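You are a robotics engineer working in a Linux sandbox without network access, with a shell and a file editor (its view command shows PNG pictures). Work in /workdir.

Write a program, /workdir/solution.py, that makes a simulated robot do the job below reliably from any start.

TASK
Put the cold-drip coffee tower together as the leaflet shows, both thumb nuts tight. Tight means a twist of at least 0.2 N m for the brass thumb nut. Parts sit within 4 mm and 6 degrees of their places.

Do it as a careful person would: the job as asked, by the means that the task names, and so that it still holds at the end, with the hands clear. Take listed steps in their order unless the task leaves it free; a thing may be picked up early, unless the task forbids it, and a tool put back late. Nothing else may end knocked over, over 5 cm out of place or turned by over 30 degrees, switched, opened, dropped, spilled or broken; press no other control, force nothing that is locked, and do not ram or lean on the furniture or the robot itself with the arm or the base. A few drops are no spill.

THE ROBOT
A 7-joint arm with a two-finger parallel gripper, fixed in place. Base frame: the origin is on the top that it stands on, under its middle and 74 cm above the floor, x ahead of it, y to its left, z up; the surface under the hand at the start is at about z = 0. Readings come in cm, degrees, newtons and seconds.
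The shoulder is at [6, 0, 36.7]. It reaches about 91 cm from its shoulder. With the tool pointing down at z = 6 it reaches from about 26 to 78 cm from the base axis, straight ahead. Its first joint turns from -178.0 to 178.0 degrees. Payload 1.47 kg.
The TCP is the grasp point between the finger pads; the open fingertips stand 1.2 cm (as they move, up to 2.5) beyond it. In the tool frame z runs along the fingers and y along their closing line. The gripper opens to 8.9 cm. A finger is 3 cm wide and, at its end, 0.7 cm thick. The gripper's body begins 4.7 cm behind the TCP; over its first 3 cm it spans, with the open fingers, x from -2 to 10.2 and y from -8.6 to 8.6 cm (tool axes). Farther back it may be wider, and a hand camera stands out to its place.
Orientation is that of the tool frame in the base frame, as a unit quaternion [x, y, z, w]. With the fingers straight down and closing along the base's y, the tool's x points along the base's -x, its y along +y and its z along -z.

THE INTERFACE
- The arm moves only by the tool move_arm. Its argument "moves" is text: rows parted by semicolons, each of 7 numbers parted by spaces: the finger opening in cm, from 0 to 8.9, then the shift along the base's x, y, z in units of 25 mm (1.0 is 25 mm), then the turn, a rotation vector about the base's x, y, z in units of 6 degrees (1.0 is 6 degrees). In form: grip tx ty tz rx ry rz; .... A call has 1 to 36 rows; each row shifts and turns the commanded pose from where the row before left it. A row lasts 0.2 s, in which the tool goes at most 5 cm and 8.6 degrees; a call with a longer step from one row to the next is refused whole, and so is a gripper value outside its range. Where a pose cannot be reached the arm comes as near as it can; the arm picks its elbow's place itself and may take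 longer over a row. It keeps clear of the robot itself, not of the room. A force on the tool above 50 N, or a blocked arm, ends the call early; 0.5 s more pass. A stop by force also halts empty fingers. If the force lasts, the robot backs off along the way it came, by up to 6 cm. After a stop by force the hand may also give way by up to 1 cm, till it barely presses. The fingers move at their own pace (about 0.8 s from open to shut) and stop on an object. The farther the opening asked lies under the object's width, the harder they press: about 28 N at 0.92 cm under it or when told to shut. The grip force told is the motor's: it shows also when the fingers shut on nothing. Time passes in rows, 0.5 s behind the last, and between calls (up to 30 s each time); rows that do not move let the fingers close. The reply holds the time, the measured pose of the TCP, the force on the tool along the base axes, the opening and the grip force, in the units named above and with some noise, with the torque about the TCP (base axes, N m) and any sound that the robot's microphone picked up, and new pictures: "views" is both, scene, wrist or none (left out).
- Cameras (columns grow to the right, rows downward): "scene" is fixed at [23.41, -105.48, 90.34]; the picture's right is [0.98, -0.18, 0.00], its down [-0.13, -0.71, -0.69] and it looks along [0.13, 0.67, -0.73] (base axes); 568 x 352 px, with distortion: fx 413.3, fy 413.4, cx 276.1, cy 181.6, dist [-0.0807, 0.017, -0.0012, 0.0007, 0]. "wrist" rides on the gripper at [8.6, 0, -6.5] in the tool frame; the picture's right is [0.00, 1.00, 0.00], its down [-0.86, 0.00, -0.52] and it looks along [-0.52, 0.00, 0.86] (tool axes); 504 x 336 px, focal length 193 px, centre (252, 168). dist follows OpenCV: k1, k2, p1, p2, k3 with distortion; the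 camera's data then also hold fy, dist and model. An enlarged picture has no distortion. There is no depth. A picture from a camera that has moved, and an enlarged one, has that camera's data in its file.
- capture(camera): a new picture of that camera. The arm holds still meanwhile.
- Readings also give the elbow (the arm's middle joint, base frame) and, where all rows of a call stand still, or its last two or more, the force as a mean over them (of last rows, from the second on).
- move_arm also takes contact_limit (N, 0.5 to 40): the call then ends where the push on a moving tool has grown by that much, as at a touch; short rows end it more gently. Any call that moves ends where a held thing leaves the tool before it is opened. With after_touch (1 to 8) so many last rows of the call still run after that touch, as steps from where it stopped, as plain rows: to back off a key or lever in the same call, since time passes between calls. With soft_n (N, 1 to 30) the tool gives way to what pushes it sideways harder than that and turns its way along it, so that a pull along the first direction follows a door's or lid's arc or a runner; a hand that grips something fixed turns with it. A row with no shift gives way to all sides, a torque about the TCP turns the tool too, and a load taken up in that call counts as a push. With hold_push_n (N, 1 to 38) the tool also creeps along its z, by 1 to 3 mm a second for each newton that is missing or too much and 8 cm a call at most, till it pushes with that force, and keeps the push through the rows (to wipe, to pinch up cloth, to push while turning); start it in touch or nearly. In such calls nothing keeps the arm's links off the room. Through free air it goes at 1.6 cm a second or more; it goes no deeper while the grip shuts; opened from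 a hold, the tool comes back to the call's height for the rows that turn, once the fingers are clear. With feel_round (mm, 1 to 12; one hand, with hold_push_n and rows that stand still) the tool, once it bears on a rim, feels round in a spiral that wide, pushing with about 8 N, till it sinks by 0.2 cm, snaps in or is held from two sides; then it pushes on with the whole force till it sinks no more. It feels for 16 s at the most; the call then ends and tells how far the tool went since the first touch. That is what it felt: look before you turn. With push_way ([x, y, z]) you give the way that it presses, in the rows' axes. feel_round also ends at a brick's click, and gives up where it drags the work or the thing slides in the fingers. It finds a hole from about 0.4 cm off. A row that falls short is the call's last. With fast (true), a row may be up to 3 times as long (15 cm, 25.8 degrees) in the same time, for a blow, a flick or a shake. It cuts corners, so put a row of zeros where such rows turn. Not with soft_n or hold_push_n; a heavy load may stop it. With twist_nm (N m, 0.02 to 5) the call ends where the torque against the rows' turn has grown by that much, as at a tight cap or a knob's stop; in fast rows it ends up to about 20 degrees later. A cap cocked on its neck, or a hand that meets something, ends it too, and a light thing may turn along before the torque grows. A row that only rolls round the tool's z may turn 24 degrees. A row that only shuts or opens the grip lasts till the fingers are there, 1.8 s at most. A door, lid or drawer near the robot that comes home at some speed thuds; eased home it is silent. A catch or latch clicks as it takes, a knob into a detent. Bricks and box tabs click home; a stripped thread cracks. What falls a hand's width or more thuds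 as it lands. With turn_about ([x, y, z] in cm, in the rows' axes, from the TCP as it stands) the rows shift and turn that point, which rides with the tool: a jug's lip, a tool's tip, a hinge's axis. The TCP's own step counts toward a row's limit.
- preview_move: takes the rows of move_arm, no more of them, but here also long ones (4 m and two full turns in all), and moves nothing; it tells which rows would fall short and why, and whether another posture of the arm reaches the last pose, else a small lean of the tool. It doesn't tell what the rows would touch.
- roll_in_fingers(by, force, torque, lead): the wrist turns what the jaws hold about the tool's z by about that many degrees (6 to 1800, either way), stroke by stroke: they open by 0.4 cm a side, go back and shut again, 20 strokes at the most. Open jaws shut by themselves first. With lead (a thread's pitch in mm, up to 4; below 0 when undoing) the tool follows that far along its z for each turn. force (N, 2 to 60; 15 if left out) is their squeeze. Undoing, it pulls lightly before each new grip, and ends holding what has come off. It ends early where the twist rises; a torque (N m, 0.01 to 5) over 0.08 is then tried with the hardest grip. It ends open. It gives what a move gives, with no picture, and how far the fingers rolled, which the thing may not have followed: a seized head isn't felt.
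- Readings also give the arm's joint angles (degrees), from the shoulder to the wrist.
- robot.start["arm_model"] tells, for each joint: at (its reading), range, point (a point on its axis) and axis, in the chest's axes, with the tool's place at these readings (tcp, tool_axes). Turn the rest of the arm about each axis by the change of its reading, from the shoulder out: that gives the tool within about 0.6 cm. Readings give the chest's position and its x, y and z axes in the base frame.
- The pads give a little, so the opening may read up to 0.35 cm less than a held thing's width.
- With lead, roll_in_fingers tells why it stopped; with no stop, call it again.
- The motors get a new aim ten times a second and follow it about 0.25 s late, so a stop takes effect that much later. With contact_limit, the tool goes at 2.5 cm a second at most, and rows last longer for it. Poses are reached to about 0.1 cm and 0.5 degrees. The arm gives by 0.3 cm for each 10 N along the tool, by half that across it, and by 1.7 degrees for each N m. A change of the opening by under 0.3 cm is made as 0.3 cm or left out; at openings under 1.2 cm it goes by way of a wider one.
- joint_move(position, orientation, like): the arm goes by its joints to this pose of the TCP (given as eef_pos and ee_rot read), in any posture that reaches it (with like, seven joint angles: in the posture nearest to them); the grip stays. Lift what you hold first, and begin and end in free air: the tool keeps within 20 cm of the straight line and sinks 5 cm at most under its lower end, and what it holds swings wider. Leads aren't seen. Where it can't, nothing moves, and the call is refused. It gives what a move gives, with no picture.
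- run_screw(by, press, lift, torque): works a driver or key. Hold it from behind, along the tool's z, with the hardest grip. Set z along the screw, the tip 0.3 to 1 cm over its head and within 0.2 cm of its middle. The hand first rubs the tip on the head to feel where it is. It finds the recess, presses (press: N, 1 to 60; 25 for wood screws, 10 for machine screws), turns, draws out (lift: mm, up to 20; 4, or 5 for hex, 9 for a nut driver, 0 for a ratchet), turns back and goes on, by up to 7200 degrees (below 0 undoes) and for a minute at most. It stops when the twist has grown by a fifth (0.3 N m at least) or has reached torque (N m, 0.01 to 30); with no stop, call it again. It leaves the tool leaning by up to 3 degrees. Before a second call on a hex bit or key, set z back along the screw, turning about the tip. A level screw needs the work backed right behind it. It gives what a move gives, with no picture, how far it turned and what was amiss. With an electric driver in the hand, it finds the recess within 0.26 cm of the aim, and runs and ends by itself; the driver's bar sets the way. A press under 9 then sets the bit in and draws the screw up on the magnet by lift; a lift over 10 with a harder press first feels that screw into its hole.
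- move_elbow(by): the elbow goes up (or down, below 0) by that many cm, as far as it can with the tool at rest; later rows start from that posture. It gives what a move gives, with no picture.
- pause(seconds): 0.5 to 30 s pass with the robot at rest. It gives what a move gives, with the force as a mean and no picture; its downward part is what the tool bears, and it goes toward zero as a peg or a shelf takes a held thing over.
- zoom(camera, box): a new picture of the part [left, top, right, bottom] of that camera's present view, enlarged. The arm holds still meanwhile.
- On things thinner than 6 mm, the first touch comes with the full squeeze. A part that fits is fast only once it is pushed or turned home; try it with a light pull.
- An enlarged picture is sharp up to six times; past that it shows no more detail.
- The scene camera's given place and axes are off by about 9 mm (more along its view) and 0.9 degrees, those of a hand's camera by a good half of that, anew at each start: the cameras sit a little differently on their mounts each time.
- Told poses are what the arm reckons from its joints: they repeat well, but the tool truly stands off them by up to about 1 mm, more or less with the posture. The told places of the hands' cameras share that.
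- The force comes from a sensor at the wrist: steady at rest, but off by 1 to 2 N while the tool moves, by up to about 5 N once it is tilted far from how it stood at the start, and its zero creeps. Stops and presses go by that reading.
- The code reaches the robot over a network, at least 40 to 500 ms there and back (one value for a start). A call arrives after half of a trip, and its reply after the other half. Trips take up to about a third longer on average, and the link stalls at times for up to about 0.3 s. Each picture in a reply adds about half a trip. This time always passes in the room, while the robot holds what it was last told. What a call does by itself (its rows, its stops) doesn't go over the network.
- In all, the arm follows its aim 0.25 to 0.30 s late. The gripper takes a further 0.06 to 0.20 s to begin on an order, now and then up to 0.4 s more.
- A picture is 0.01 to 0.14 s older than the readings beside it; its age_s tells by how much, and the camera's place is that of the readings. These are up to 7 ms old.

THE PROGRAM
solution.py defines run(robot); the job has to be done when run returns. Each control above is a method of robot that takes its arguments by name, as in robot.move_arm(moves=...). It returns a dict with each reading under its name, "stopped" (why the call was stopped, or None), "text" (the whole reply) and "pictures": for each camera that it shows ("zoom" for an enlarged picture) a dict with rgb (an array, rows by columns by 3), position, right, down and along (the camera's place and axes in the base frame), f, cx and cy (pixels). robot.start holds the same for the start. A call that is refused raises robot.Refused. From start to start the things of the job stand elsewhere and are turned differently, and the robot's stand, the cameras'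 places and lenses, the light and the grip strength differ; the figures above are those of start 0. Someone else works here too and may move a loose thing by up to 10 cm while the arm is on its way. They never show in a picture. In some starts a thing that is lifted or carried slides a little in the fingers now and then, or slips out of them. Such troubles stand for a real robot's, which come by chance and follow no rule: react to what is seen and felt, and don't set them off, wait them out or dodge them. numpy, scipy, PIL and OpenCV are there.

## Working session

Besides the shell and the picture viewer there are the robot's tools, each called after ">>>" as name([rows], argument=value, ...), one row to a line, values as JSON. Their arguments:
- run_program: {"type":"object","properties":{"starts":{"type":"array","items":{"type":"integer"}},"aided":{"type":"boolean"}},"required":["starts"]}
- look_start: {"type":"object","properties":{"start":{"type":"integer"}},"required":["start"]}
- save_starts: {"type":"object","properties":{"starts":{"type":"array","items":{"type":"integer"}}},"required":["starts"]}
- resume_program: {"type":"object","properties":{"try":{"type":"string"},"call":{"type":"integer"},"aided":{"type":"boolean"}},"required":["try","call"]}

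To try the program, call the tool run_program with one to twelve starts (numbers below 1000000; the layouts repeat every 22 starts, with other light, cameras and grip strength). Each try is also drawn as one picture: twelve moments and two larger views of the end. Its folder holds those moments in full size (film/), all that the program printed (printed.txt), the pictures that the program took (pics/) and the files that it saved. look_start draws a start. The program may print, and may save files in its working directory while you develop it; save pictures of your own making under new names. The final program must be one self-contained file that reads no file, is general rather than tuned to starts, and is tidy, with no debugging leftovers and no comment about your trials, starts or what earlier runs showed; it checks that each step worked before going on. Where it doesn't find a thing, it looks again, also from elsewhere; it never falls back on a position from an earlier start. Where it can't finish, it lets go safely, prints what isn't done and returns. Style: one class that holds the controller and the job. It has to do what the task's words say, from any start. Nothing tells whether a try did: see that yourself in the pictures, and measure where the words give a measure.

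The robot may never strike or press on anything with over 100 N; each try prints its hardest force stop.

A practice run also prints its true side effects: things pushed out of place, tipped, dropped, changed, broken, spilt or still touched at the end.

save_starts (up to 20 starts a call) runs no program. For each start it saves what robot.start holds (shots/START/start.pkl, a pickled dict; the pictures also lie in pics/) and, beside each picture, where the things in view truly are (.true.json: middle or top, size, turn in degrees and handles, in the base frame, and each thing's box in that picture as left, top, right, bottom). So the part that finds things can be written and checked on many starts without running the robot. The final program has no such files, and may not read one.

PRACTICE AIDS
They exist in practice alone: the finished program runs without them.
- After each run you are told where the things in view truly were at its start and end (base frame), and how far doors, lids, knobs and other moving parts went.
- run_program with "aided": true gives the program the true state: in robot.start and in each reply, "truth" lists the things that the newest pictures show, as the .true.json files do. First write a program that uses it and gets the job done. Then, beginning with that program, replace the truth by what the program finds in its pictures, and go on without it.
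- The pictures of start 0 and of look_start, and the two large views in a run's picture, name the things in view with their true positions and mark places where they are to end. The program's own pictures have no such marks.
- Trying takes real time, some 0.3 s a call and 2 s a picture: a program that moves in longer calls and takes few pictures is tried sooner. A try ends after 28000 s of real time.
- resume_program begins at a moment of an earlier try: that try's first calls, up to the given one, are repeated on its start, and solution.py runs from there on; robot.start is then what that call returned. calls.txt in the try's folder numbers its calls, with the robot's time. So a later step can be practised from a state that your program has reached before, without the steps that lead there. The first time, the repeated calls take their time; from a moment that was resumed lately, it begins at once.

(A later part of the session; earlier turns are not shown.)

View /workdir/v/a.png

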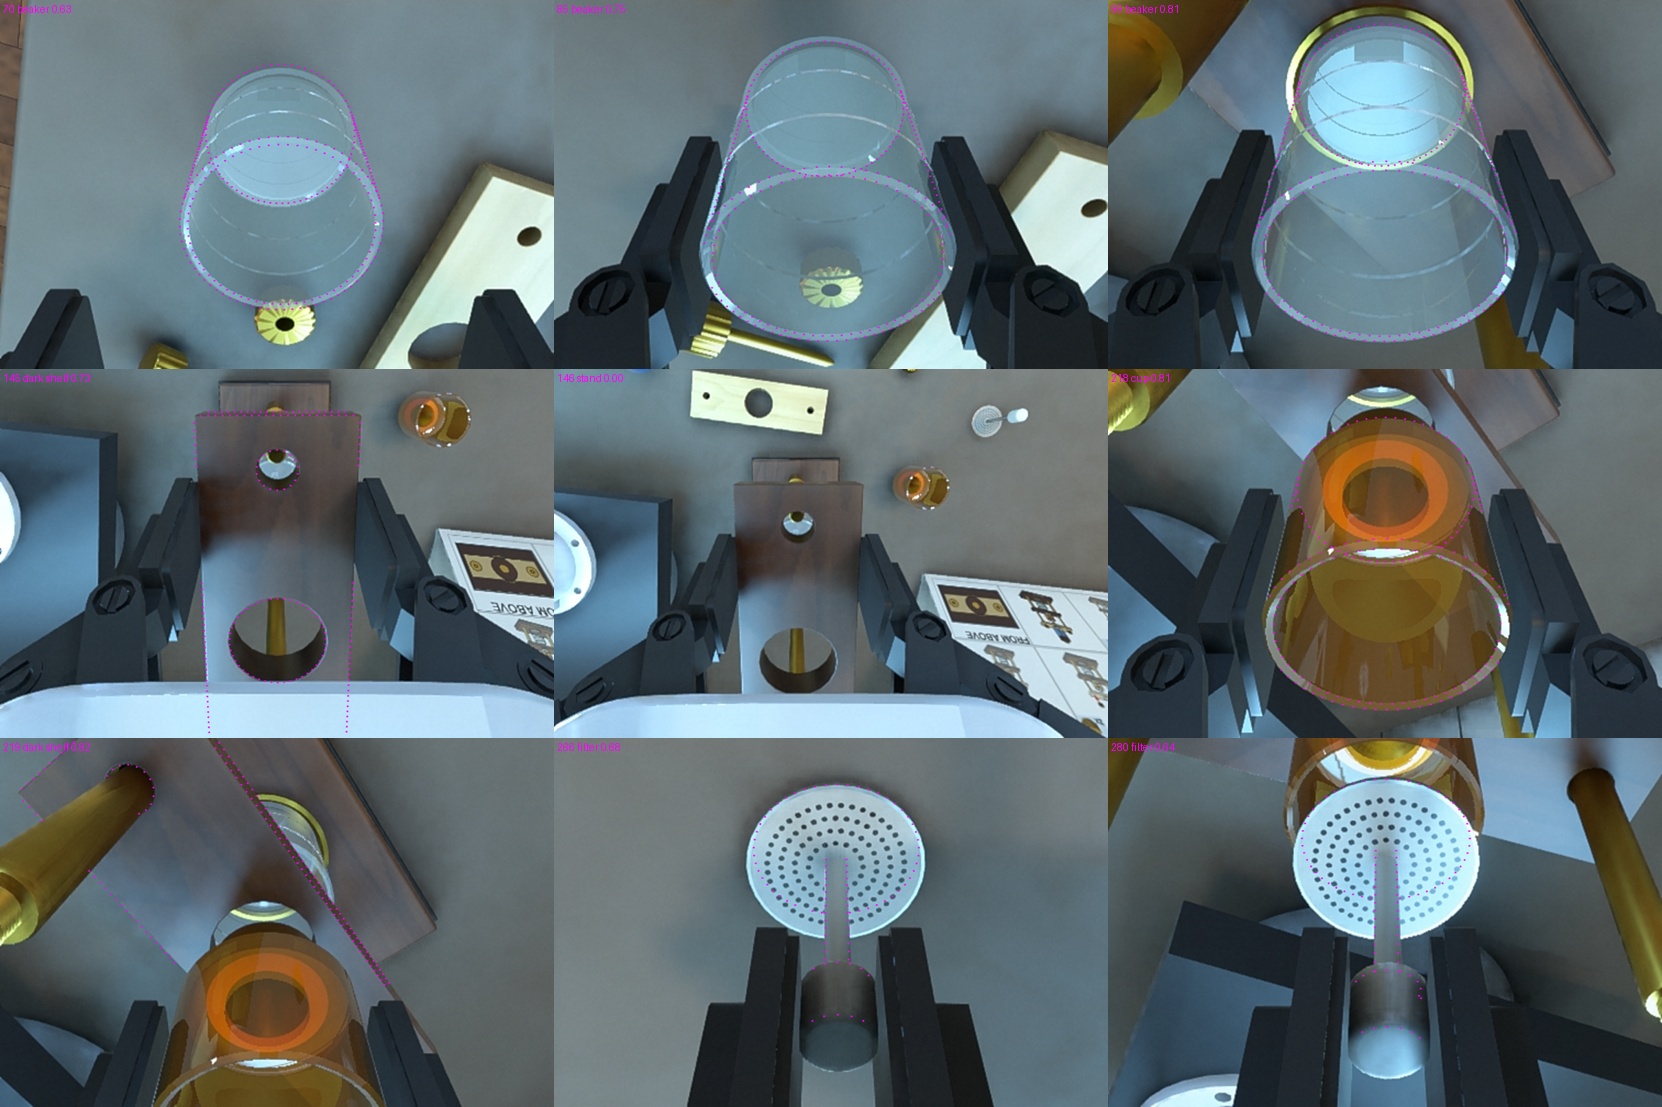

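```bash
cd /workdir && ls && wc -l src/*.py dev/*.py && cat src/geo.py src/hand.py src/job.py
```

```text
dev
pics
runs
shots
solution.py
src
start0
v
   138 src/c_find.py
    16 src/c_head.py
   140 src/c_job.py
   130 src/c_look.py
   121 src/c_motion.py
    57 src/c_plan.py
   106 src/c_vision.py
   222 src/geo.py
   107 src/hand.py
    79 src/job.py
  1116 dev/all.py
     5 dev/build.py
    43 dev/exp1.py
    12 dev/fv.py
    68 dev/hook.py
    50 dev/lib0.py
    14 dev/mont.py
    27 dev/ov.py
    22 dev/plan.py
    12 dev/stats.py
    20 dev/t_find.py
     4 dev/t_ik.py
    14 dev/t_p2.py
    12 dev/t_pl.py
    23 dev/t_plan.py
    24 dev/t_st.py
    16 dev/t_v.py
    25 dev/vt.py
  2623 total
import itertools
from types import SimpleNamespace as Record

import cv2
import numpy as np
from scipy import ndimage
from scipy.spatial import ConvexHull, cKDTree
from scipy.spatial.transform import Rotation

# Lengths are in cm and angles in degrees. A pose is a 4 x 4 matrix.
EX, EY, EZ = np.eye(3)


def shape(solids, rims=(), walls=(), frames=(), glass=()):
    """A part in its own frame: origin under its middle, z up, x along it.

    solids and glass: (x, z0, z1, half length or radius, half width or 0 for a cylinder)
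    rims: circles (x, z, radius); walls: cylinder sides (x, z0, z1, radius);
    frames: level rectangles (z, half length, half width)
    """
    return Record(opaque=list(solids), solids=list(solids) + list(glass), rims=list(rims), walls=list(walls),
                  frames=list(frames), height=max(s[2] for s in list(solids) + list(glass)))


def shelf(middle_hole, end_hole):
    return shape([(0, 0, 1.4, 8.7, 2.8)], [(0, 1.4, middle_hole)] + [(x, 1.4, end_hole) for x in POSTS],
                 frames=[(1.4, 8.7, 2.8), (0, 8.7, 2.8)])


POSTS = (-6.8, 6.8)
POST_STEPS = ((2.3, 11.4, 0.95), (11.4, 21.4, 0.63), (21.4, 24.2, 0.39))
SHAPES = {
    "stand": shape([(0, 0, 0.4, 9.8, 6.1), (0, 0.4, 2.3, 9.5, 5.8)]
                   + [(x, *step, 0) for x in POSTS for step in POST_STEPS],
                   [(0, 2.7, 3.45), (0, 2.7, 3.15)] + [(x, z, r) for x in POSTS for _, z, r in POST_STEPS[:2]]
                   + [(x, 24.2, 0.3) for x in POSTS],
                   [(x, *step) for x in POSTS for step in POST_STEPS]),
    "beaker": shape([], [(0, 6.8, 2.9), (0, 6.8, 2.68), (0, 0, 2.9)], [(0, 0, 6.8, 2.9)], glass=[(0, 0, 6.8, 2.9, 0)]),
    "dark shelf": shelf(1.85, 0.72),
    "cup": shape([(0, 0, 2.6, 1.7, 0)], [(0, 7.4, 2.5), (0, 7.4, 2.28), (0, 2.6, 2.5)], [(0, 2.6, 7.4, 2.5)],
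                 glass=[(0, 2.6, 7.4, 2.5, 0)]),
    "filter": shape([(0, 0, 0.2, 2.05, 0), (0, 0.2, 4.5, 0.25, 0), (0, 4.5, 6.0, 0.7, 0)],
                    [(0, 0.2, 2.05), (0, 5.8, 0.7), (0, 4.5, 0.7)], [(0, 0.2, 4.5, 0.25), (0, 4.5, 5.8, 0.7)]),
    "pale shelf": shelf(1.85, 0.46),
    "nut": shape([(0, 0, 0.45, 0.9, 0), (0, 0.45, 1.6, 1.35, 0)], [(0, 1.6, 0.43), (0, 1.55, 1.31), (0, 0.5, 1.31)],
                 [(0, 0.5, 1.55, 1.33)]),
    "tank": shape([(0, 0, 2.6, 1.7, 0)], [(0, 9.2, 2.9), (0, 9.2, 2.68), (0, 2.6, 2.9)], [(0, 2.6, 9.2, 2.9)],
                  glass=[(0, 2.6, 9.2, 2.9, 0)]),
    "lid": shape([(0, 0, 0.7, 2.55, 0), (0, 0.7, 1.9, 2.9, 0)],
                 [(0, 1.8, 2.9), (0, 0.7, 2.9), (0, 1.9, 0.55), (0, 1.75, 0.4)], [(0, 0.7, 1.8, 2.9)]),
    "valve": shape([(0, 0, 7.1, 0.25, 0), (0, 7.1, 8.7, 1.1, 0)], [(0, 7.1, 1.07), (0, 8.7, 1.07)],
                   [(0, 0.7, 7.1, 0.25), (0, 7.1, 8.7, 1.09)]),
    "holder": shape([(0, 0, 4.0, 2.6, 2.6)], [(0, 4.0, 0.4)], frames=[(4.0, 2.6, 2.6), (0, 2.6, 2.6)]),
}


def turn(axis, degrees):
    """The pose that turns about an axis through the origin; degrees may be an array."""
    return pose(np.zeros(3), Rotation.from_rotvec(np.multiply.outer(np.radians(degrees), axis)).as_matrix())


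def pose(position, rotation=np.eye(3)):
    position = np.asarray(position, float)
    result = np.zeros(np.broadcast_shapes(position.shape[:-1], rotation.shape[:-2]) + (4, 4))
    result[..., :3, :3], result[..., :3, 3], result[..., 3, 3] = rotation, position, 1
    return result


def raised(frame, by):
    return pose(np.multiply.outer(by, EZ)) @ frame


def inverse(frame):
    return np.linalg.inv(frame)


def carry(frame, points):
    """Points (..., n, 3) taken from a frame's own axes into those that it is given in."""
    return np.asarray(points) @ np.swapaxes(frame[..., :3, :3], -1, -2) + frame[..., None, :3, 3]


def nudge(frame, twist):
    """A pose shifted by twist[:3] and turned about its own origin by the rotation vector twist[3:]."""
    spin = Rotation.from_rotvec(np.radians(twist[..., 3:])).as_matrix()
    return pose(frame[..., :3, 3] + twist[..., :3], spin @ frame[..., :3, :3])


def twist_between(first, second):
    spin = Rotation.from_matrix(second[:3, :3] @ first[:3, :3].T).as_rotvec()
    return np.r_[second[:3, 3] - first[:3, 3], np.degrees(spin)]


def unit(vectors):
    return vectors / (np.linalg.norm(vectors, axis=-1, keepdims=True) + 1e-12)


def circle(count):
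    angle = np.linspace(0, 2 * np.pi, count, endpoint=False)
    return np.c_[np.cos(angle), np.sin(angle), 0 * angle]


def wrap(degrees):
    return (degrees + 180) % 360 - 180


def depth_in(solid, points):
    """Signed distance from a solid of points given in its part's frame."""
    x, z0, z1, hx, hy = solid
    up = np.abs(points[..., 2] - (z0 + z1) / 2) - (z1 - z0) / 2
    if hy:
        sides = [np.abs(points[..., 0] - x) - hx, np.abs(points[..., 1]) - hy, up]
    else:
        sides = [np.hypot(points[..., 0] - x, points[..., 1]) - hx, up]
    return np.sqrt(sum(np.maximum(s, 0) ** 2 for s in sides)) + np.minimum(np.maximum.reduce(sides), 0)


def hidden_by(solid, points, eye, grow):
    """Whether the solid lies between each point and the eye, all given in its part's frame."""
    x, z0, z1, hx, hy = solid
    start, way = points - [x, 0, (z0 + z1) / 2], eye - points + 1e-9
    half = np.array([hx, hy or hx, (z1 - z0) / 2]) + grow
    near, far = np.sort([(-half - start) / way, (half - start) / way], axis=0)
    enter, leave = np.maximum(near.max(axis=1), 0), np.minimum(far.min(axis=1), 1)
    if not hy:
        a, b = (way[:, :2] ** 2).sum(axis=1), (start * way)[:, :2].sum(axis=1)
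        root = np.sqrt(np.maximum(b * b - a * ((start[:, :2] ** 2).sum(axis=1) - half[0] ** 2), 0))
        enter, leave = np.maximum(enter, (-b - root) / a), np.minimum(leave, (-b + root) / a)
    return leave > enter


def outline(model, eye, spacing):
    """Points along a part's edges as seen from the eye, and the edges' directions there."""
    points, ways = [], []

    def line(a, b):
        count = max(int(np.linalg.norm(np.subtract(b, a)) / spacing), 3)
        points.append(np.linspace(a, b, count + 2)[1:-1])
        ways.append(np.tile(unit(np.subtract(b, a)), (count, 1)))

    for x, z, radius in model.rims:
        ring = circle(max(int(2 * np.pi * radius / spacing), 16))
        points.append([x, 0, z] + radius * ring)
        ways.append(np.cross(EZ, ring))
    for x, z0, z1, radius in model.walls:
        off = np.hypot(eye[0] - x, eye[1])
        if off > 2 * radius:
            for side in (-1, 1):
                angle = np.arctan2(eye[1], eye[0] - x) + side * np.arccos(radius / off)
                foot = [x + radius * np.cos(angle), radius * np.sin(angle)]
                line(foot + [z0], foot + [z1])
    for z, hx, hy in model.frames:
        corners = [(hx, hy, z), (-hx, hy, z), (-hx, -hy, z), (hx, -hy, z)]
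        for a, b in zip(corners, corners[1:] + corners[:1]):
            line(a, b)
    return np.concatenate(points), np.concatenate(ways)


def skin(solids, spacing):
    """Points on the tops and sides of solids."""
    points = []
    for x, z0, z1, hx, hy in solids:
        if hy:
            xs, ys = np.meshgrid(*(np.linspace(-h, h, int(2 * h / spacing) + 2) for h in (hx, hy)))
            top = np.c_[xs.ravel(), ys.ravel()]
            rim = top[(np.abs(top) == [hx, hy]).any(axis=1)]
        else:
            rings = [r * circle(int(6.3 * r / spacing) + 3)[:, :2] for r in np.arange(hx, 0, -spacing)]
            top, rim = np.concatenate(rings), rings[0]
        points.append(np.c_[top, np.full(len(top), z1)] + x * EX)
        points += [np.c_[rim, np.full(len(rim), z)] + x * EX for z in np.arange(z0, z1 - 0.2, 1.5 * spacing)]
    return np.concatenate(points)


def sample(image, pixels):
    """The image read between its pixels; zero outside of it."""
    flat = (pixels.reshape(-1, pixels.shape[-2], 2) - 0.5).astype(np.float32)
    values = [cv2.remap(image, flat[i:i + 30000], None, cv2.INTER_LINEAR) for i in range(0, len(flat), 30000)]
    return np.concatenate(values).reshape(pixels.shape[:-1] + image.shape[2:])


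def edge_field(image, blur, faint=1.5):
    """Edge directions as (cos, sin) of the doubled angle; the length nears 1 on any clear edge."""
    smooth = cv2.GaussianBlur(image, (0, 0), blur)
    gx, gy = (cv2.Sobel(smooth, -1, dx, 1 - dx, scale=blur / 8) for dx in (1, 0))
    energy = (gx * gx + gy * gy).mean(axis=2)
    level = energy + 0.5 * cv2.GaussianBlur(energy, (0, 0), 2 * blur) + faint ** 2
    return 1.3 * np.dstack([(gx * gx - gy * gy).mean(axis=2), 2 * (gx * gy).mean(axis=2)]) / level[..., None]


def edge_peaks(image, pixels, normals, reach):
    """Across each edge point: the offsets at which the image has an edge, and how clear each is."""
    offsets = np.arange(-reach - 3, reach + 3.1, 0.5)
    across = pixels[:, None] + offsets[:, None] * normals[:, None]
    along = (normals[:, ::-1] * [1, -1])[:, None]
    profile = np.mean([sample(image, across + step * along) for step in (-1.5, 0, 1.5)], axis=0)
    slope = 2 * np.sqrt((ndimage.gaussian_filter1d(profile, 1.6, axis=1, order=1) ** 2).mean(axis=2)) + 1e-6
    before, here, after = slope[:, 5:-7], slope[:, 6:-6], slope[:, 7:-5]
    peak = (here > before) & (here >= after)
    exact = offsets[6:-6] + peak * 0.25 * (before - after) / np.minimum(before - 2 * here + after, -1e-6)
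    rival = ndimage.maximum_filter1d(slope, 13, axis=1)[:, 6:-6]
    return exact, peak * here ** 2 / (here ** 2 + 2.5 ** 2) * here / rival


def highest(image, count):
    """Rows and columns of an image's highest peaks."""
    peaks = np.argwhere(image == ndimage.maximum_filter(image, 9))
    return peaks[np.argsort(-image[tuple(peaks.T)])[:count]]


def kind_of(name):
    return name.rstrip(" 12")


def shape_of(name):
    return SHAPES[kind_of(name)]


def grid(*spans):
    """All sums of multiples of the vectors in spans, each given as (vector, reach, step)."""
    ranges = [np.outer(np.arange(-round(reach / step), round(reach / step) + 1) * step, vector)
              for vector, reach, step in spans]
    return np.array([sum(parts) for parts in itertools.product(*ranges)])


SHOULDER = np.array([6, 0, 36.7])
DOWN = turn(EX, 180)
ACROSS = turn(EZ, 90)
LENS = pose([8.64, 0, -6.43]) @ turn(EY, -31.15) @ ACROSS
WIDE_F, WIDE_SIZE = 192.8, np.array([504, 336])
OPEN, HOVER = 8.9, 7.0
CELL, MAP_SIZE = 0.4, 320
LEVEL = np.eye(6)[[0, 1, 5]]
HAND_SOLIDS = [(0, -8, -4.7, 2.1, 5.0), (0, -15, -8, 3.4, 5.0), (0, -18, -15, 5.2, 0), (0, -28, -18, 4.2, 0),
               (-4.35, -11.8, -8.2, 1.15, 1.6), (9.05, -9.6, -6.4, 1.65, 1.25),
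               (4.3, -14, -10.6, 0.8, 0.5), (5.8, -13, -9.5, 0.7, 0.5), (7.2, -12, -8.5, 0.7, 0.5)]


def fingertip(opening):
    """How far the fingertips stand beyond the TCP at an opening."""
    return np.sqrt(5.5 ** 2 - (opening / 2 - 0.9) ** 2) - 3.0


def finger_solids(opening):
    """The fingers and their links, in the tool frame turned so that x runs along the closing line."""
    tip, half = fingertip(opening), opening / 2
    link, knuckle = (5.05 + 0.02 * opening - 0.0155 * opening ** 2) / 2, 4.2 + 0.26 * opening
    return [(side * (half + out), back, front, hx, hy) for side in (-1, 1)
            for out, back, front, hx, hy in ((0.35, tip - 3.9, tip, 0.35, 1.6), (1.0, tip - 3.9, tip - 0.9, 0.35, 0.85),
                                             (1.4, tip - 7.5, tip - 3.7, 1.5, 1.4),
                                             (link, -knuckle - 4, 1.3 - knuckle, link, 1.4))]


def dot(first, second):
    return (first * second).sum(axis=-1, keepdims=True)


def swing(vectors, axes, degrees):
    """Vectors turned about axes that stand square to them."""
    return vectors * np.cos(np.radians(degrees)) + np.cross(axes, vectors) * np.sin(np.radians(degrees))


def angle_about(axes, first, second):
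    return np.degrees(np.arctan2(dot(np.cross(first, second), axes), dot(first, second)))[..., 0]


def elbow_for(flange, along, pivot):
    """The arm whose sixth axis is pivot, with the elbow as little swivelled from straight up as that allows."""
    wrist = flange + 7.6 * np.cross(pivot, along)
    span = np.linalg.norm(wrist - SHOULDER, axis=-1, keepdims=True)
    out, level = (wrist - SHOULDER) / span, unit(np.cross(EZ, wrist - SHOULDER))
    dip = np.degrees(np.arccos(np.clip((35.12 ** 2 + span ** 2 - 29.77 ** 2) / (2 * 35.12 * span), -1, 1)))
    under, beside = dot(np.cross(level, out), pivot), dot(level, pivot)
    sine = dot(out, pivot) / np.tan(np.radians(dip + 12.75)) / np.hypot(under, beside)
    swivel = np.degrees(np.arctan2(under, beside) + np.arcsin(np.clip(sine, -1, 1)))
    side = swing(level, out, -swivel)
    lower = swing(out, side, dip)
    return Record(wrist=wrist, elbow=wrist - 35.12 * lower, forearm=swing(lower, side, 12.75), side=side,
                  spare=64.89 - span[..., 0], swivel=np.abs(swivel) + 300 * np.maximum(np.abs(sine) - 1, 0))


def posture(tools):
    """The likely arm for tool poses: joint angles, links as (end, end, radius), swivel and reach to spare."""
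    along = tools[..., :3, 2]
    flange = tools[..., :3, 3] - 24.68 * along
    plain = unit(np.cross(np.cross(along, np.cross(EZ, flange - SHOULDER)), along))
    rolls = np.linspace(-90, 90, 37).reshape(-1, *[1] * along.ndim)
    trial = elbow_for(flange, along, swing(plain, along, rolls))
    cost = trial.swivel ** 2 + (0.6 * rolls) ** 2 + (60 * np.maximum(0.3 - trial.spare[..., None], 0)) ** 2
    weights = np.exp((cost.min(axis=0) - cost) / 60)
    pivot = swing(plain, along, (weights * rolls).sum(axis=0) / weights.sum(axis=0))
    arm = elbow_for(flange, along, pivot)
    wrist, elbow, forearm, side = arm.wrist, arm.elbow, arm.forearm, arm.side
    upper = swing(unit(elbow - SHOULDER), side, -10.16)
    arm.joints = np.stack([angle_about(EZ, EY, side), angle_about(side, EZ, upper), 0 * arm.spare,
                           angle_about(side, upper, -forearm) + 180, angle_about(forearm, side, pivot),
                           angle_about(pivot, forearm, along), angle_about(along, -pivot, tools[..., :3, 1])], axis=-1)
    arm.links = [(wrist + 2 * pivot, wrist - 5.5 * pivot, 4.3), (wrist - 5.5 * pivot, wrist - 12 * forearm, 4.3),
                 (wrist - 12 * forearm, wrist - 26 * forearm, 4.3), (wrist - 14 * forearm, elbow - 6.5 * side, 4.6),
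                 (elbow + 2.8 * side, elbow - 6.5 * side, 4.7), (elbow, SHOULDER + 0 * elbow, 5.5), (wrist, flange, 4.0)]
    return arm


def to_polar(tool):
    """A tool pose as radius, bearing, height, lean (two angles) and spin about the arm's first axis."""
    x, y, z = tool[:3, 3] - SHOULDER * [1, 1, 0]
    bearing = np.degrees(np.arctan2(y, x))
    local = turn(EZ, -bearing) @ tool @ DOWN
    lean = unit(np.cross(EZ, local[:3, 2])) * np.degrees(np.arccos(np.clip(local[2, 2], -1, 1)))
    upright = turn(lean, -1) @ local
    return np.array([np.hypot(x, y), bearing, z, *lean[:2], angle_about(EZ, EX, upright[:3, 0])])


def from_polar(polar):
    radius, bearing, z, lean_x, lean_y, spin = np.moveaxis(np.asarray(polar, float), -1, 0)
    offset = pose(np.stack([radius, 0 * z, z], axis=-1))
    lean = turn(np.stack([lean_x, lean_y, 0 * z], axis=-1), 1)
    return pose(SHOULDER * [1, 1, 0]) @ turn(EZ, bearing) @ offset @ lean @ turn(EZ, spin) @ DOWN


def sweep(stations):
    """Tool poses at short steps along straight lines between stations in polar terms."""
    steps = [stations[0]]
    for first, second in zip(stations, stations[1:]):
        radius, bearing, z, lean_x, lean_y, spin = np.subtract(second, first)
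        length = np.linalg.norm([radius, np.radians(bearing) * max(first[0], second[0]), z])
        count = int(max(length / 3.5, (abs(bearing + spin) + np.hypot(lean_x, lean_y)) / 8)) + 1
        steps += list(np.linspace(first, second, count + 1)[1:])
    return from_polar(steps)
TINT_AXES = np.array([[0, 1, 0], [1, -1, 0], [0, -1, 1]]).T


def kind(tint, period=0, width=0, low=0, band=(0, 0), offsets=(0,), entry=0, drop=0):
    """How a part looks and is handled.

    tint: its colour against the table; period: the turn after which it looks the same, 0 if round;
    width: between the pads; low: the pads' lowest point; band: the heights by which they hold it;
    offsets: where along it they may do so; entry: how far over its seat it first meets the tower;
    drop: how far over its seat it is let go, where the hand has no room farther down
    """
    return Record(tint=np.array(tint), period=period, width=width, low=low, band=band, offsets=offsets,
                  entry=entry, drop=drop)


ALONG_SHELF = (0, -1.3, 1.3, -2.65, 2.65, -4.5, 4.5, -6.5, 6.5)
KINDS = {
    "stand": kind((-0.3, 0.2, -0.1), 180),
    "beaker": kind((0.2, -0.14, 0.06), 0, 5.8, 3.8, (3.8, 6.8), entry=0.4),
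    "dark shelf": kind((-0.37, 0.23, -0.13), 180, 5.6, 0.25, (0, 1.4), ALONG_SHELF, 12.8, 1.0),
    "cup": kind((-0.37, 0.35, -0.55), 0, 5.0, 4.4, (4.4, 7.4), entry=2.6),
    "filter": kind((0.37, -0.05, 0.04), 0, 1.4, 4.75, (4.5, 6.0), entry=4.5),
    "pale shelf": kind((0.47, 0.13, -0.12), 180, 5.6, 0.25, (0, 1.4), ALONG_SHELF, 2.8),
    "nut": kind((0.15, 0.17, -0.62), 0, 2.7, 0.35, (0.45, 1.6), entry=1.4),
    "tank": kind((-0.3, -0.4, 0.38), 0, 5.8, 6.0, (6.0, 9.2), entry=2.6),
    "lid": kind((-0.33, 0.22, -0.11), 0, 5.8, 0.8, (0.7, 1.9), entry=0.7),
    "valve": kind((-0.3, 0.15, -0.47), 0, 2.2, 0.2, (0.9, 1.3), entry=7.1, drop=1.6),
    "holder": kind((0.55, 0.12, -0.11), 90),
}
VALVE_LYING = pose(0.15 * EZ) @ turn(EY, 83)
# The leaflet's order: each part, what it goes onto, and its seat there.
STEPS = {
    "beaker": ("stand", (0, 0, 2.3)),
    "dark shelf": ("stand", (0, 0, 11.4)),
    "cup": ("dark shelf", (0, 0, -1.2)),
    "filter": ("cup", (0, 0, 2.9)),
    "pale shelf": ("stand", (0, 0, 21.4)),
    "nut 1": ("stand", (POSTS[0], 0, 22.8)),
    "nut 2": ("stand", (POSTS[1], 0, 22.8)),
    "tank": ("pale shelf", (0, 0, -1.2)),
    "lid": ("tank", (0, 0, 8.5)),
    "valve": ("lid", (0, 0, -5.2)),
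}
# Where the hand looks from, round by round: radius, bearing from the work toward its open side, lean outward, spin.
SURVEY_ROUNDS = (
    [(38, 72, 10, 0), (45, 58, 10, 0), (38, 44, 10, 0), (45, 30, 10, 0), (38, 16, 10, 0), (45, 3, 10, 0), (38, -11, 10, 0),
     (64, -12, 31, 0), (71, -4, 31, 0), (64, 4, 31, 0), (71, 12, 31, 0), (64, 22, 31, 0)],
    [(45, 95, 0, 0), (36, 80, 0, 0), (50, 60, 0, 60), (55, 35, 0, 60), (36, 20, 0, -60), (44, -18, 15, 0),
     (60, -5, 0, 90), (76, 5, 40, 0), (62, 15, 0, -90)],
)
OWN_BODY = np.concatenate([skin([(0, 7, 10, 13.6, 17.3)], 1.3) + 4.2 * EY,
                           skin([(0, 0, 7, 11, 0), (6, 10, 28, 6.3, 0), (6, 28, 44, 10, 0)], 2.5),
                           skin([(-10.5, 10, 70, 2.5, 0)], 2.5) + 17 * EY])


def turns_of(name):
    """The turns about a part's own axis that leave it as it is."""
    return turn(EZ, np.arange(0, 360, KINDS[kind_of(name)].period or 12))


def grips_for(name):
    """Ways to hold a part, the plainest first: what each costs, and the tool's pose in the part's frame."""
    part, ways = KINDS[kind_of(name)], []
    pad = grid((EX, 1.6, 0.1), (EZ, 1.9, 0.1)) + (fingertip(part.width) - 1.9) * EZ
    for pitch, offset in itertools.product(range(-60, 31, 10), part.offsets):
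        frame = turn(EY, pitch) @ DOWN
        points = carry(frame, pad)
        points[:, 2] += (rise := part.low - points[:, 2].min())
        touching = points[(points[:, 2] >= part.band[0]) & (points[:, 2] <= part.band[1])]
        grip = pose([offset - touching[:, 0].mean(), 0, rise]) @ frame
        if name == "valve":
            ways += [(abs(pitch + 40) / 40, inverse(VALVE_LYING) @ pose(8 * EX) @ turn(EZ, 180) @ grip),
                     (1 + abs(pitch) / 20, inverse(VALVE_LYING) @ pose(8 * EX) @ grip)]
        else:
            ways.append((abs(pitch) / 20 + (pitch > 0) + offset ** 2 / 15, grip))
    return sorted(ways, key=lambda way: way[0])


class Trouble(Exception):
    """A step did not go as it should."""
```

```bash
cd /workdir && cat src/c_head.py src/c_motion.py src/c_vision.py
```

```text
class TowerBuilder:
    """Puts the cold-drip tower together, seeing with the hand camera and feeling with the wrist."""

    def __init__(self, robot):
        self.robot, self.reading = robot, robot.start
        self.grip = OPEN
        self.lens = LENS  # the camera's pose in the tool frame
        self.parts = {}  # the pose of each part that is not in the hand
        self.held = self.in_hand = None  # the name of the part in the hand, and its pose in the tool frame
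        self.clutter = np.zeros((0, 3))  # points on things that are no part of the job
        self.yard = None  # the edges of the area in which the parts lay
        self.corner = None  # where the map of the table begins
        self.failed = []  # grasps that did not work
        self.done = []

    # ---- moving

    def call(self, control, **arguments):
        """Work a control of the robot, and notice if the part in the hand has gone."""
        self.reading = getattr(self.robot, control)(**arguments)
        if self.held and self.reading["gripper_width"] < KINDS[kind_of(self.held)].width - 0.7:
            name, self.held = self.held, None
            raise Trouble(f"the {name} slipped out of the fingers")
        return self.reading

    @property
    def tool(self):
        return pose(self.reading["eef_pos"], Rotation.from_quat(self.reading["ee_rot"]).as_matrix())

    def here(self):
        """The tool's pose in polar terms, with the spin counted as the last joint stands."""
        polar, last_joint = to_polar(self.tool), self.reading["joint angles"][6]
        polar[5] = wrap(polar[5] + last_joint) - last_joint
        return polar

    def rows(self, tools):
        twists = [twist_between(a, b) / [2.5, 2.5, 2.5, 6, 6, 6] for a, b in zip(tools, tools[1:])]
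        return [" ".join(f"{value:.4f}" for value in (self.grip, *twist)) for twist in twists]

    def follow(self, tools, **options):
        """Lead the tool through poses, of which the first is where it stands. False if something stopped it."""
        rows = self.rows(tools)
        for first in range(0, len(rows), 36):
            if self.call("move_arm", moves="; ".join(rows[first:first + 36]), **options)["stopped"]:
                return False
        return True

    def in_reach(self, tools):
        picked = np.unique(np.linspace(0, len(tools) - 1, 37).round().astype(int))
        return "would fall short" not in self.robot.preview_move(moves="; ".join(self.rows(tools[picked])))

    def line(self, goal, step):
        twist = twist_between(self.tool, goal)
        count = int(max(np.linalg.norm(twist[:3]) / step, np.linalg.norm(twist[3:]) / 5)) + 1
        return nudge(self.tool, np.outer(np.linspace(0, 1, count + 1), twist))

    def slide(self, goal, step=2.0, **options):
        return self.follow(self.line(goal, step), **options)

    def settle(self, goal):
        """Bring the tool to a nearby pose as exactly as the arm allows."""
        for _ in range(5):
            self.slide(goal, 1.0)
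            self.call("pause", seconds=0.5)
            error = twist_between(self.tool, goal)
            if np.linalg.norm(error[:2]) < 0.035 and abs(error[2]) < 0.1 and np.linalg.norm(error[3:]) < 0.3:
                return

        self.grip = float(np.clip(opening, 0, OPEN))
        self.follow([self.tool] * 2)

    def obstacles(self, without=None):
        return np.concatenate([carry(at, skin(shape_of(name).solids, 0.7)) for name, at in self.parts.items()
                               if name != without] + [self.clutter])

    def clearance(self, tools, opening, cloud, load=None):
        """At each tool pose: how near hand, load (name, pose in the hand) and arm come to things, and to the table."""
        bodies = [(HAND_SOLIDS, np.eye(4)), (finger_solids(opening), ACROSS)]
        if load:
            bodies.append((shape_of(load[0]).solids, load[1]))
        local = carry(inverse(tools).astype(np.float32), np.concatenate([cloud, OWN_BODY]).astype(np.float32))
        which, index = np.nonzero((np.abs(local[..., 0]) < 19) & (np.abs(local[..., 1]) < 13)
                                  & (np.abs(local[..., 2] + 8) < 23))
        gap, height = np.full(len(tools), 9.0), np.full(len(tools), 9.0)
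        for solids, frame in bodies:
            inner, up = carry(inverse(frame), local[which, index]), (tools @ frame)[:, 2]
            np.minimum.at(gap, which, np.minimum.reduce([depth_in(solid, inner) for solid in solids]))
            for x, z0, z1, hx, hy in solids:
                flank = np.abs(up[:, :2]) @ [hx, hy] if hy else hx * np.hypot(up[:, 0], up[:, 1])
                height = np.minimum(height, up[:, 3] + x * up[:, 0] + np.minimum(z0 * up[:, 2], z1 * up[:, 2]) - flank)
        tall = cloud[cloud[:, 2] > 6]
        for first, second, radius in posture(tools).links:
            axis, offsets = (second - first)[:, None], tall - first[:, None]
            offsets -= axis * np.clip(dot(offsets, axis) / dot(axis, axis), 0, 1)
            gap = np.minimum(gap, np.sqrt(dot(offsets, offsets).min(axis=(1, 2), initial=400)) - radius)
        return gap, height

    def routes(self, start, goal):
        """Ways between two poses in polar terms: plain ones first, then ones with chance detours."""
        lifts = np.arange(max(start[2], goal[2]), 54, 4)
        plain = [[start, goal]]
        for z, (near, far), out in itertools.product(lifts, ((0, 99), (30, 66), (38, 54)), (0, 5)):
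            ends = [np.r_[np.clip(end[0], near, far), end[1], z, end[3:]] for end in (start, goal)]
            if not out or start[0] < 30:
                plain.append([start] + [start + [out, 0, 0.5, 0, 0, 0]] * (out > 0) + ends + [goal])
        yield plain
        chance = np.random.default_rng(0)
        for _ in range(4):
            detours = chance.normal(size=(40, 2, 6)) * [5, 8, 4, 8, 8, 15]
            yield [[start, start + a + [0, 0, 6, 0, 0, 0], *plain[chance.integers(len(plain))][-3:][:-1],
                    goal + b + [0, 0, 6, 0, 0, 0], goal] for a, b in detours]

    def travel(self, goal):
        """Go to a pose through free air, by the shortest way that keeps well clear of everything."""
        cloud, load = self.obstacles(), self.held and (self.held, self.in_hand)
        opening = self.reading["gripper_width"]
        for routes in self.routes(self.here(), to_polar(goal)):
            rated = []
            for tools in sorted(map(sweep, routes), key=len):
                if rated and len(tools) > min(cost for cost, _ in rated):
                    break
                if posture(tools[1:]).spare.min() > 0.15:
                    gap, height = self.clearance(tools, opening, cloud, load)
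                    gap = np.minimum(gap, height)
                    if gap[1:].min() > min(0.8, gap[0], gap[-1]) - 0.1:
                        ease = np.minimum(np.arange(len(gap)), np.arange(len(gap))[::-1])
                        wanted = np.minimum(3.5, min(gap[0], gap[-1]) + ease)
                        rated.append((len(tools) + 3 * (np.maximum(wanted - gap, 0) ** 2).sum(), tools))
            for _, tools in sorted(rated, key=lambda pair: pair[0])[:3]:
                if self.in_reach(tools):
                    if not self.follow(tools):
                        raise Trouble("the arm was stopped on its way")
                    return
        raise Trouble("there is no free way for the arm")

    # ---- measuring parts in the hand camera's pictures

    def as_view(self, picture):
        axes = Rotation.from_matrix(np.c_[picture["right"], picture["down"], picture["along"]]).as_matrix()
        return Record(image=picture["rgb"].astype(np.float32), tool=pose(picture["position"], axes) @ inverse(LENS),
                      f=picture["f"], centre=np.array([picture["cx"], picture["cy"]]), fields={},
                      opening=self.reading["gripper_width"], held=self.held and (self.held, self.in_hand))

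    def eye(self, view):
        return (view.tool @ self.lens)[:3, 3]

    def project(self, view, points):
        local = carry(inverse(view.tool @ self.lens), points)
        return view.centre + view.f * local[..., :2] / np.maximum(local[..., 2:], 0.5)

    def pixels_per_cm(self, view, point):
        return view.f / max(carry(inverse(view.tool @ self.lens), [point])[0, 2], 1.0)

    def shown(self, view, points, name=None, place=None):
        """Which of the points, on the named part at that place, lie in the picture with nothing before them."""
        blockers = [(finger_solids(view.opening), view.tool @ turn(EZ, 90), 0.12)]
        if name:
            blockers.append((shape_of(name).opaque, place, -0.04))
        if view.held and view.held[0] != name:
            blockers.append((shape_of(view.held[0]).solids, view.tool @ view.held[1], 0.4))
        blockers += [(shape_of(other).opaque, at, -0.04) for other, at in self.parts.items()
                     if other != name and np.linalg.norm((at[:3, 3] - points[0])[:2]) < 25]
        pixels = self.project(view, points)
        free = ((pixels > 3) & (pixels < np.array(view.image.shape[1::-1]) - 3)).all(axis=1)
        for solids, frame, grow in blockers:
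            local = carry(inverse(frame), np.vstack([points[free], self.eye(view)]))
            hidden = np.zeros(len(local) - 1, bool)
            for solid in solids:
                hidden |= hidden_by(solid, local[:-1], local[-1], grow)
            free[free] = ~hidden
        return free

    def edges(self, name, place, view, spacing):
        """A part's edge points that a view shows: in the room, in the picture, and their normals there."""
        points, ways = outline(shape_of(name), carry(inverse(place), [self.eye(view)])[0], spacing)
        points, ways = carry(place, points), ways @ place[:3, :3].T
        keep = self.shown(view, points, name, place)
        points, ways = points[keep], ways[keep]
        pixels = self.project(view, points)
        tangent = unit(self.project(view, points + 0.01 * ways) - pixels)
        return points, pixels, tangent[:, ::-1] * [1, -1]

    def search(self, name, places, shifts, views, step):
        """Of all places, each moved by every shift: the one whose edges match the views best."""
        best = (-np.inf, places[0])
        for place in places:
            total, count = np.zeros(len(shifts)), 10
            for view in views:
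                points, _, normals = self.edges(name, place, view, 0.6)
                if len(points):
                    blur = max(0.8, round(1.2 * step * self.pixels_per_cm(view, places[0][:3, 3])) / 2)
                    if blur not in view.fields:
                        view.fields[blur] = edge_field(view.image, blur)
                    field = sample(view.fields[blur], self.project(view, points + shifts[:, None]))
                    doubled = np.c_[normals[:, 0] ** 2 - normals[:, 1] ** 2, 2 * normals.prod(axis=1)]
                    total, count = total + np.einsum("snk,nk->s", field, doubled), count + len(points)
            if total.max() / count > best[0]:
                best = (total.max() / count, pose(shifts[total.argmax()]) @ place)
        return best[1]

    def refine(self, name, place, views, freedom, with_lens=False, slack=(0.12, 0.06, 0.03)):
        """Slide a part along the twists in freedom till its edges lie on those in the views.

        Gives the place and the share of its edges that were found. With with_lens, the
        camera's seat on the hand is fitted along with it.
        """
        for width in slack:
            terms = []
            for view in views:
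                points, pixels, normals = self.edges(name, place, view, 0.25)
                if len(points) < 8:
                    continue
                scale = view.f / carry(inverse(view.tool @ self.lens), points)[:, 2]
                spread = np.maximum(width * scale, 0.6)
                offsets, clear = edge_peaks(view.image, pixels, normals, np.ceil(2.5 * spread.max()))
                pull = np.stack([((self.project(view, points + 0.01 * axis) - pixels) * normals).sum(axis=1) / 0.01
                                 for axis in np.eye(3)], axis=1)
                slopes = np.c_[pull, np.radians(np.cross(points - place[:3, 3], pull))] @ freedom.T
                if with_lens:
                    axes = view.tool[:3, :3]
                    slopes = np.c_[slopes, -pull @ axes, -np.radians(np.cross(points - self.eye(view), pull)) @ axes]
                terms.append((slopes / spread[:, None], offsets / spread[:, None], clear))
            if not terms:
                return place, 0.0
            change = np.zeros(terms[0][0].shape[1])
            for _ in range(8):
                normal, push, found = 0.05 * np.eye(len(change)), 0, []
                for slopes, offsets, clear in terms:
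                    votes = clear * np.exp(-0.5 * (offsets - (slopes @ change)[:, None]) ** 2)
                    mass = votes.sum(axis=1)
                    weight = mass / (mass + 0.15)
                    normal = normal + slopes.T @ (slopes * weight[:, None])
                    push = push + slopes.T @ (weight * (votes * offsets).sum(axis=1) / (mass + 1e-9))
                    found.append(votes.max(axis=1))
                change = np.linalg.solve(normal, push)
            place = nudge(place, change[:len(freedom)] @ freedom)
            if with_lens:
                self.lens = nudge(self.lens, change[len(freedom):])
        found = np.concatenate(found)
        return place, float(np.minimum(2 * found, 1).sum() / (len(found) + 10))
```

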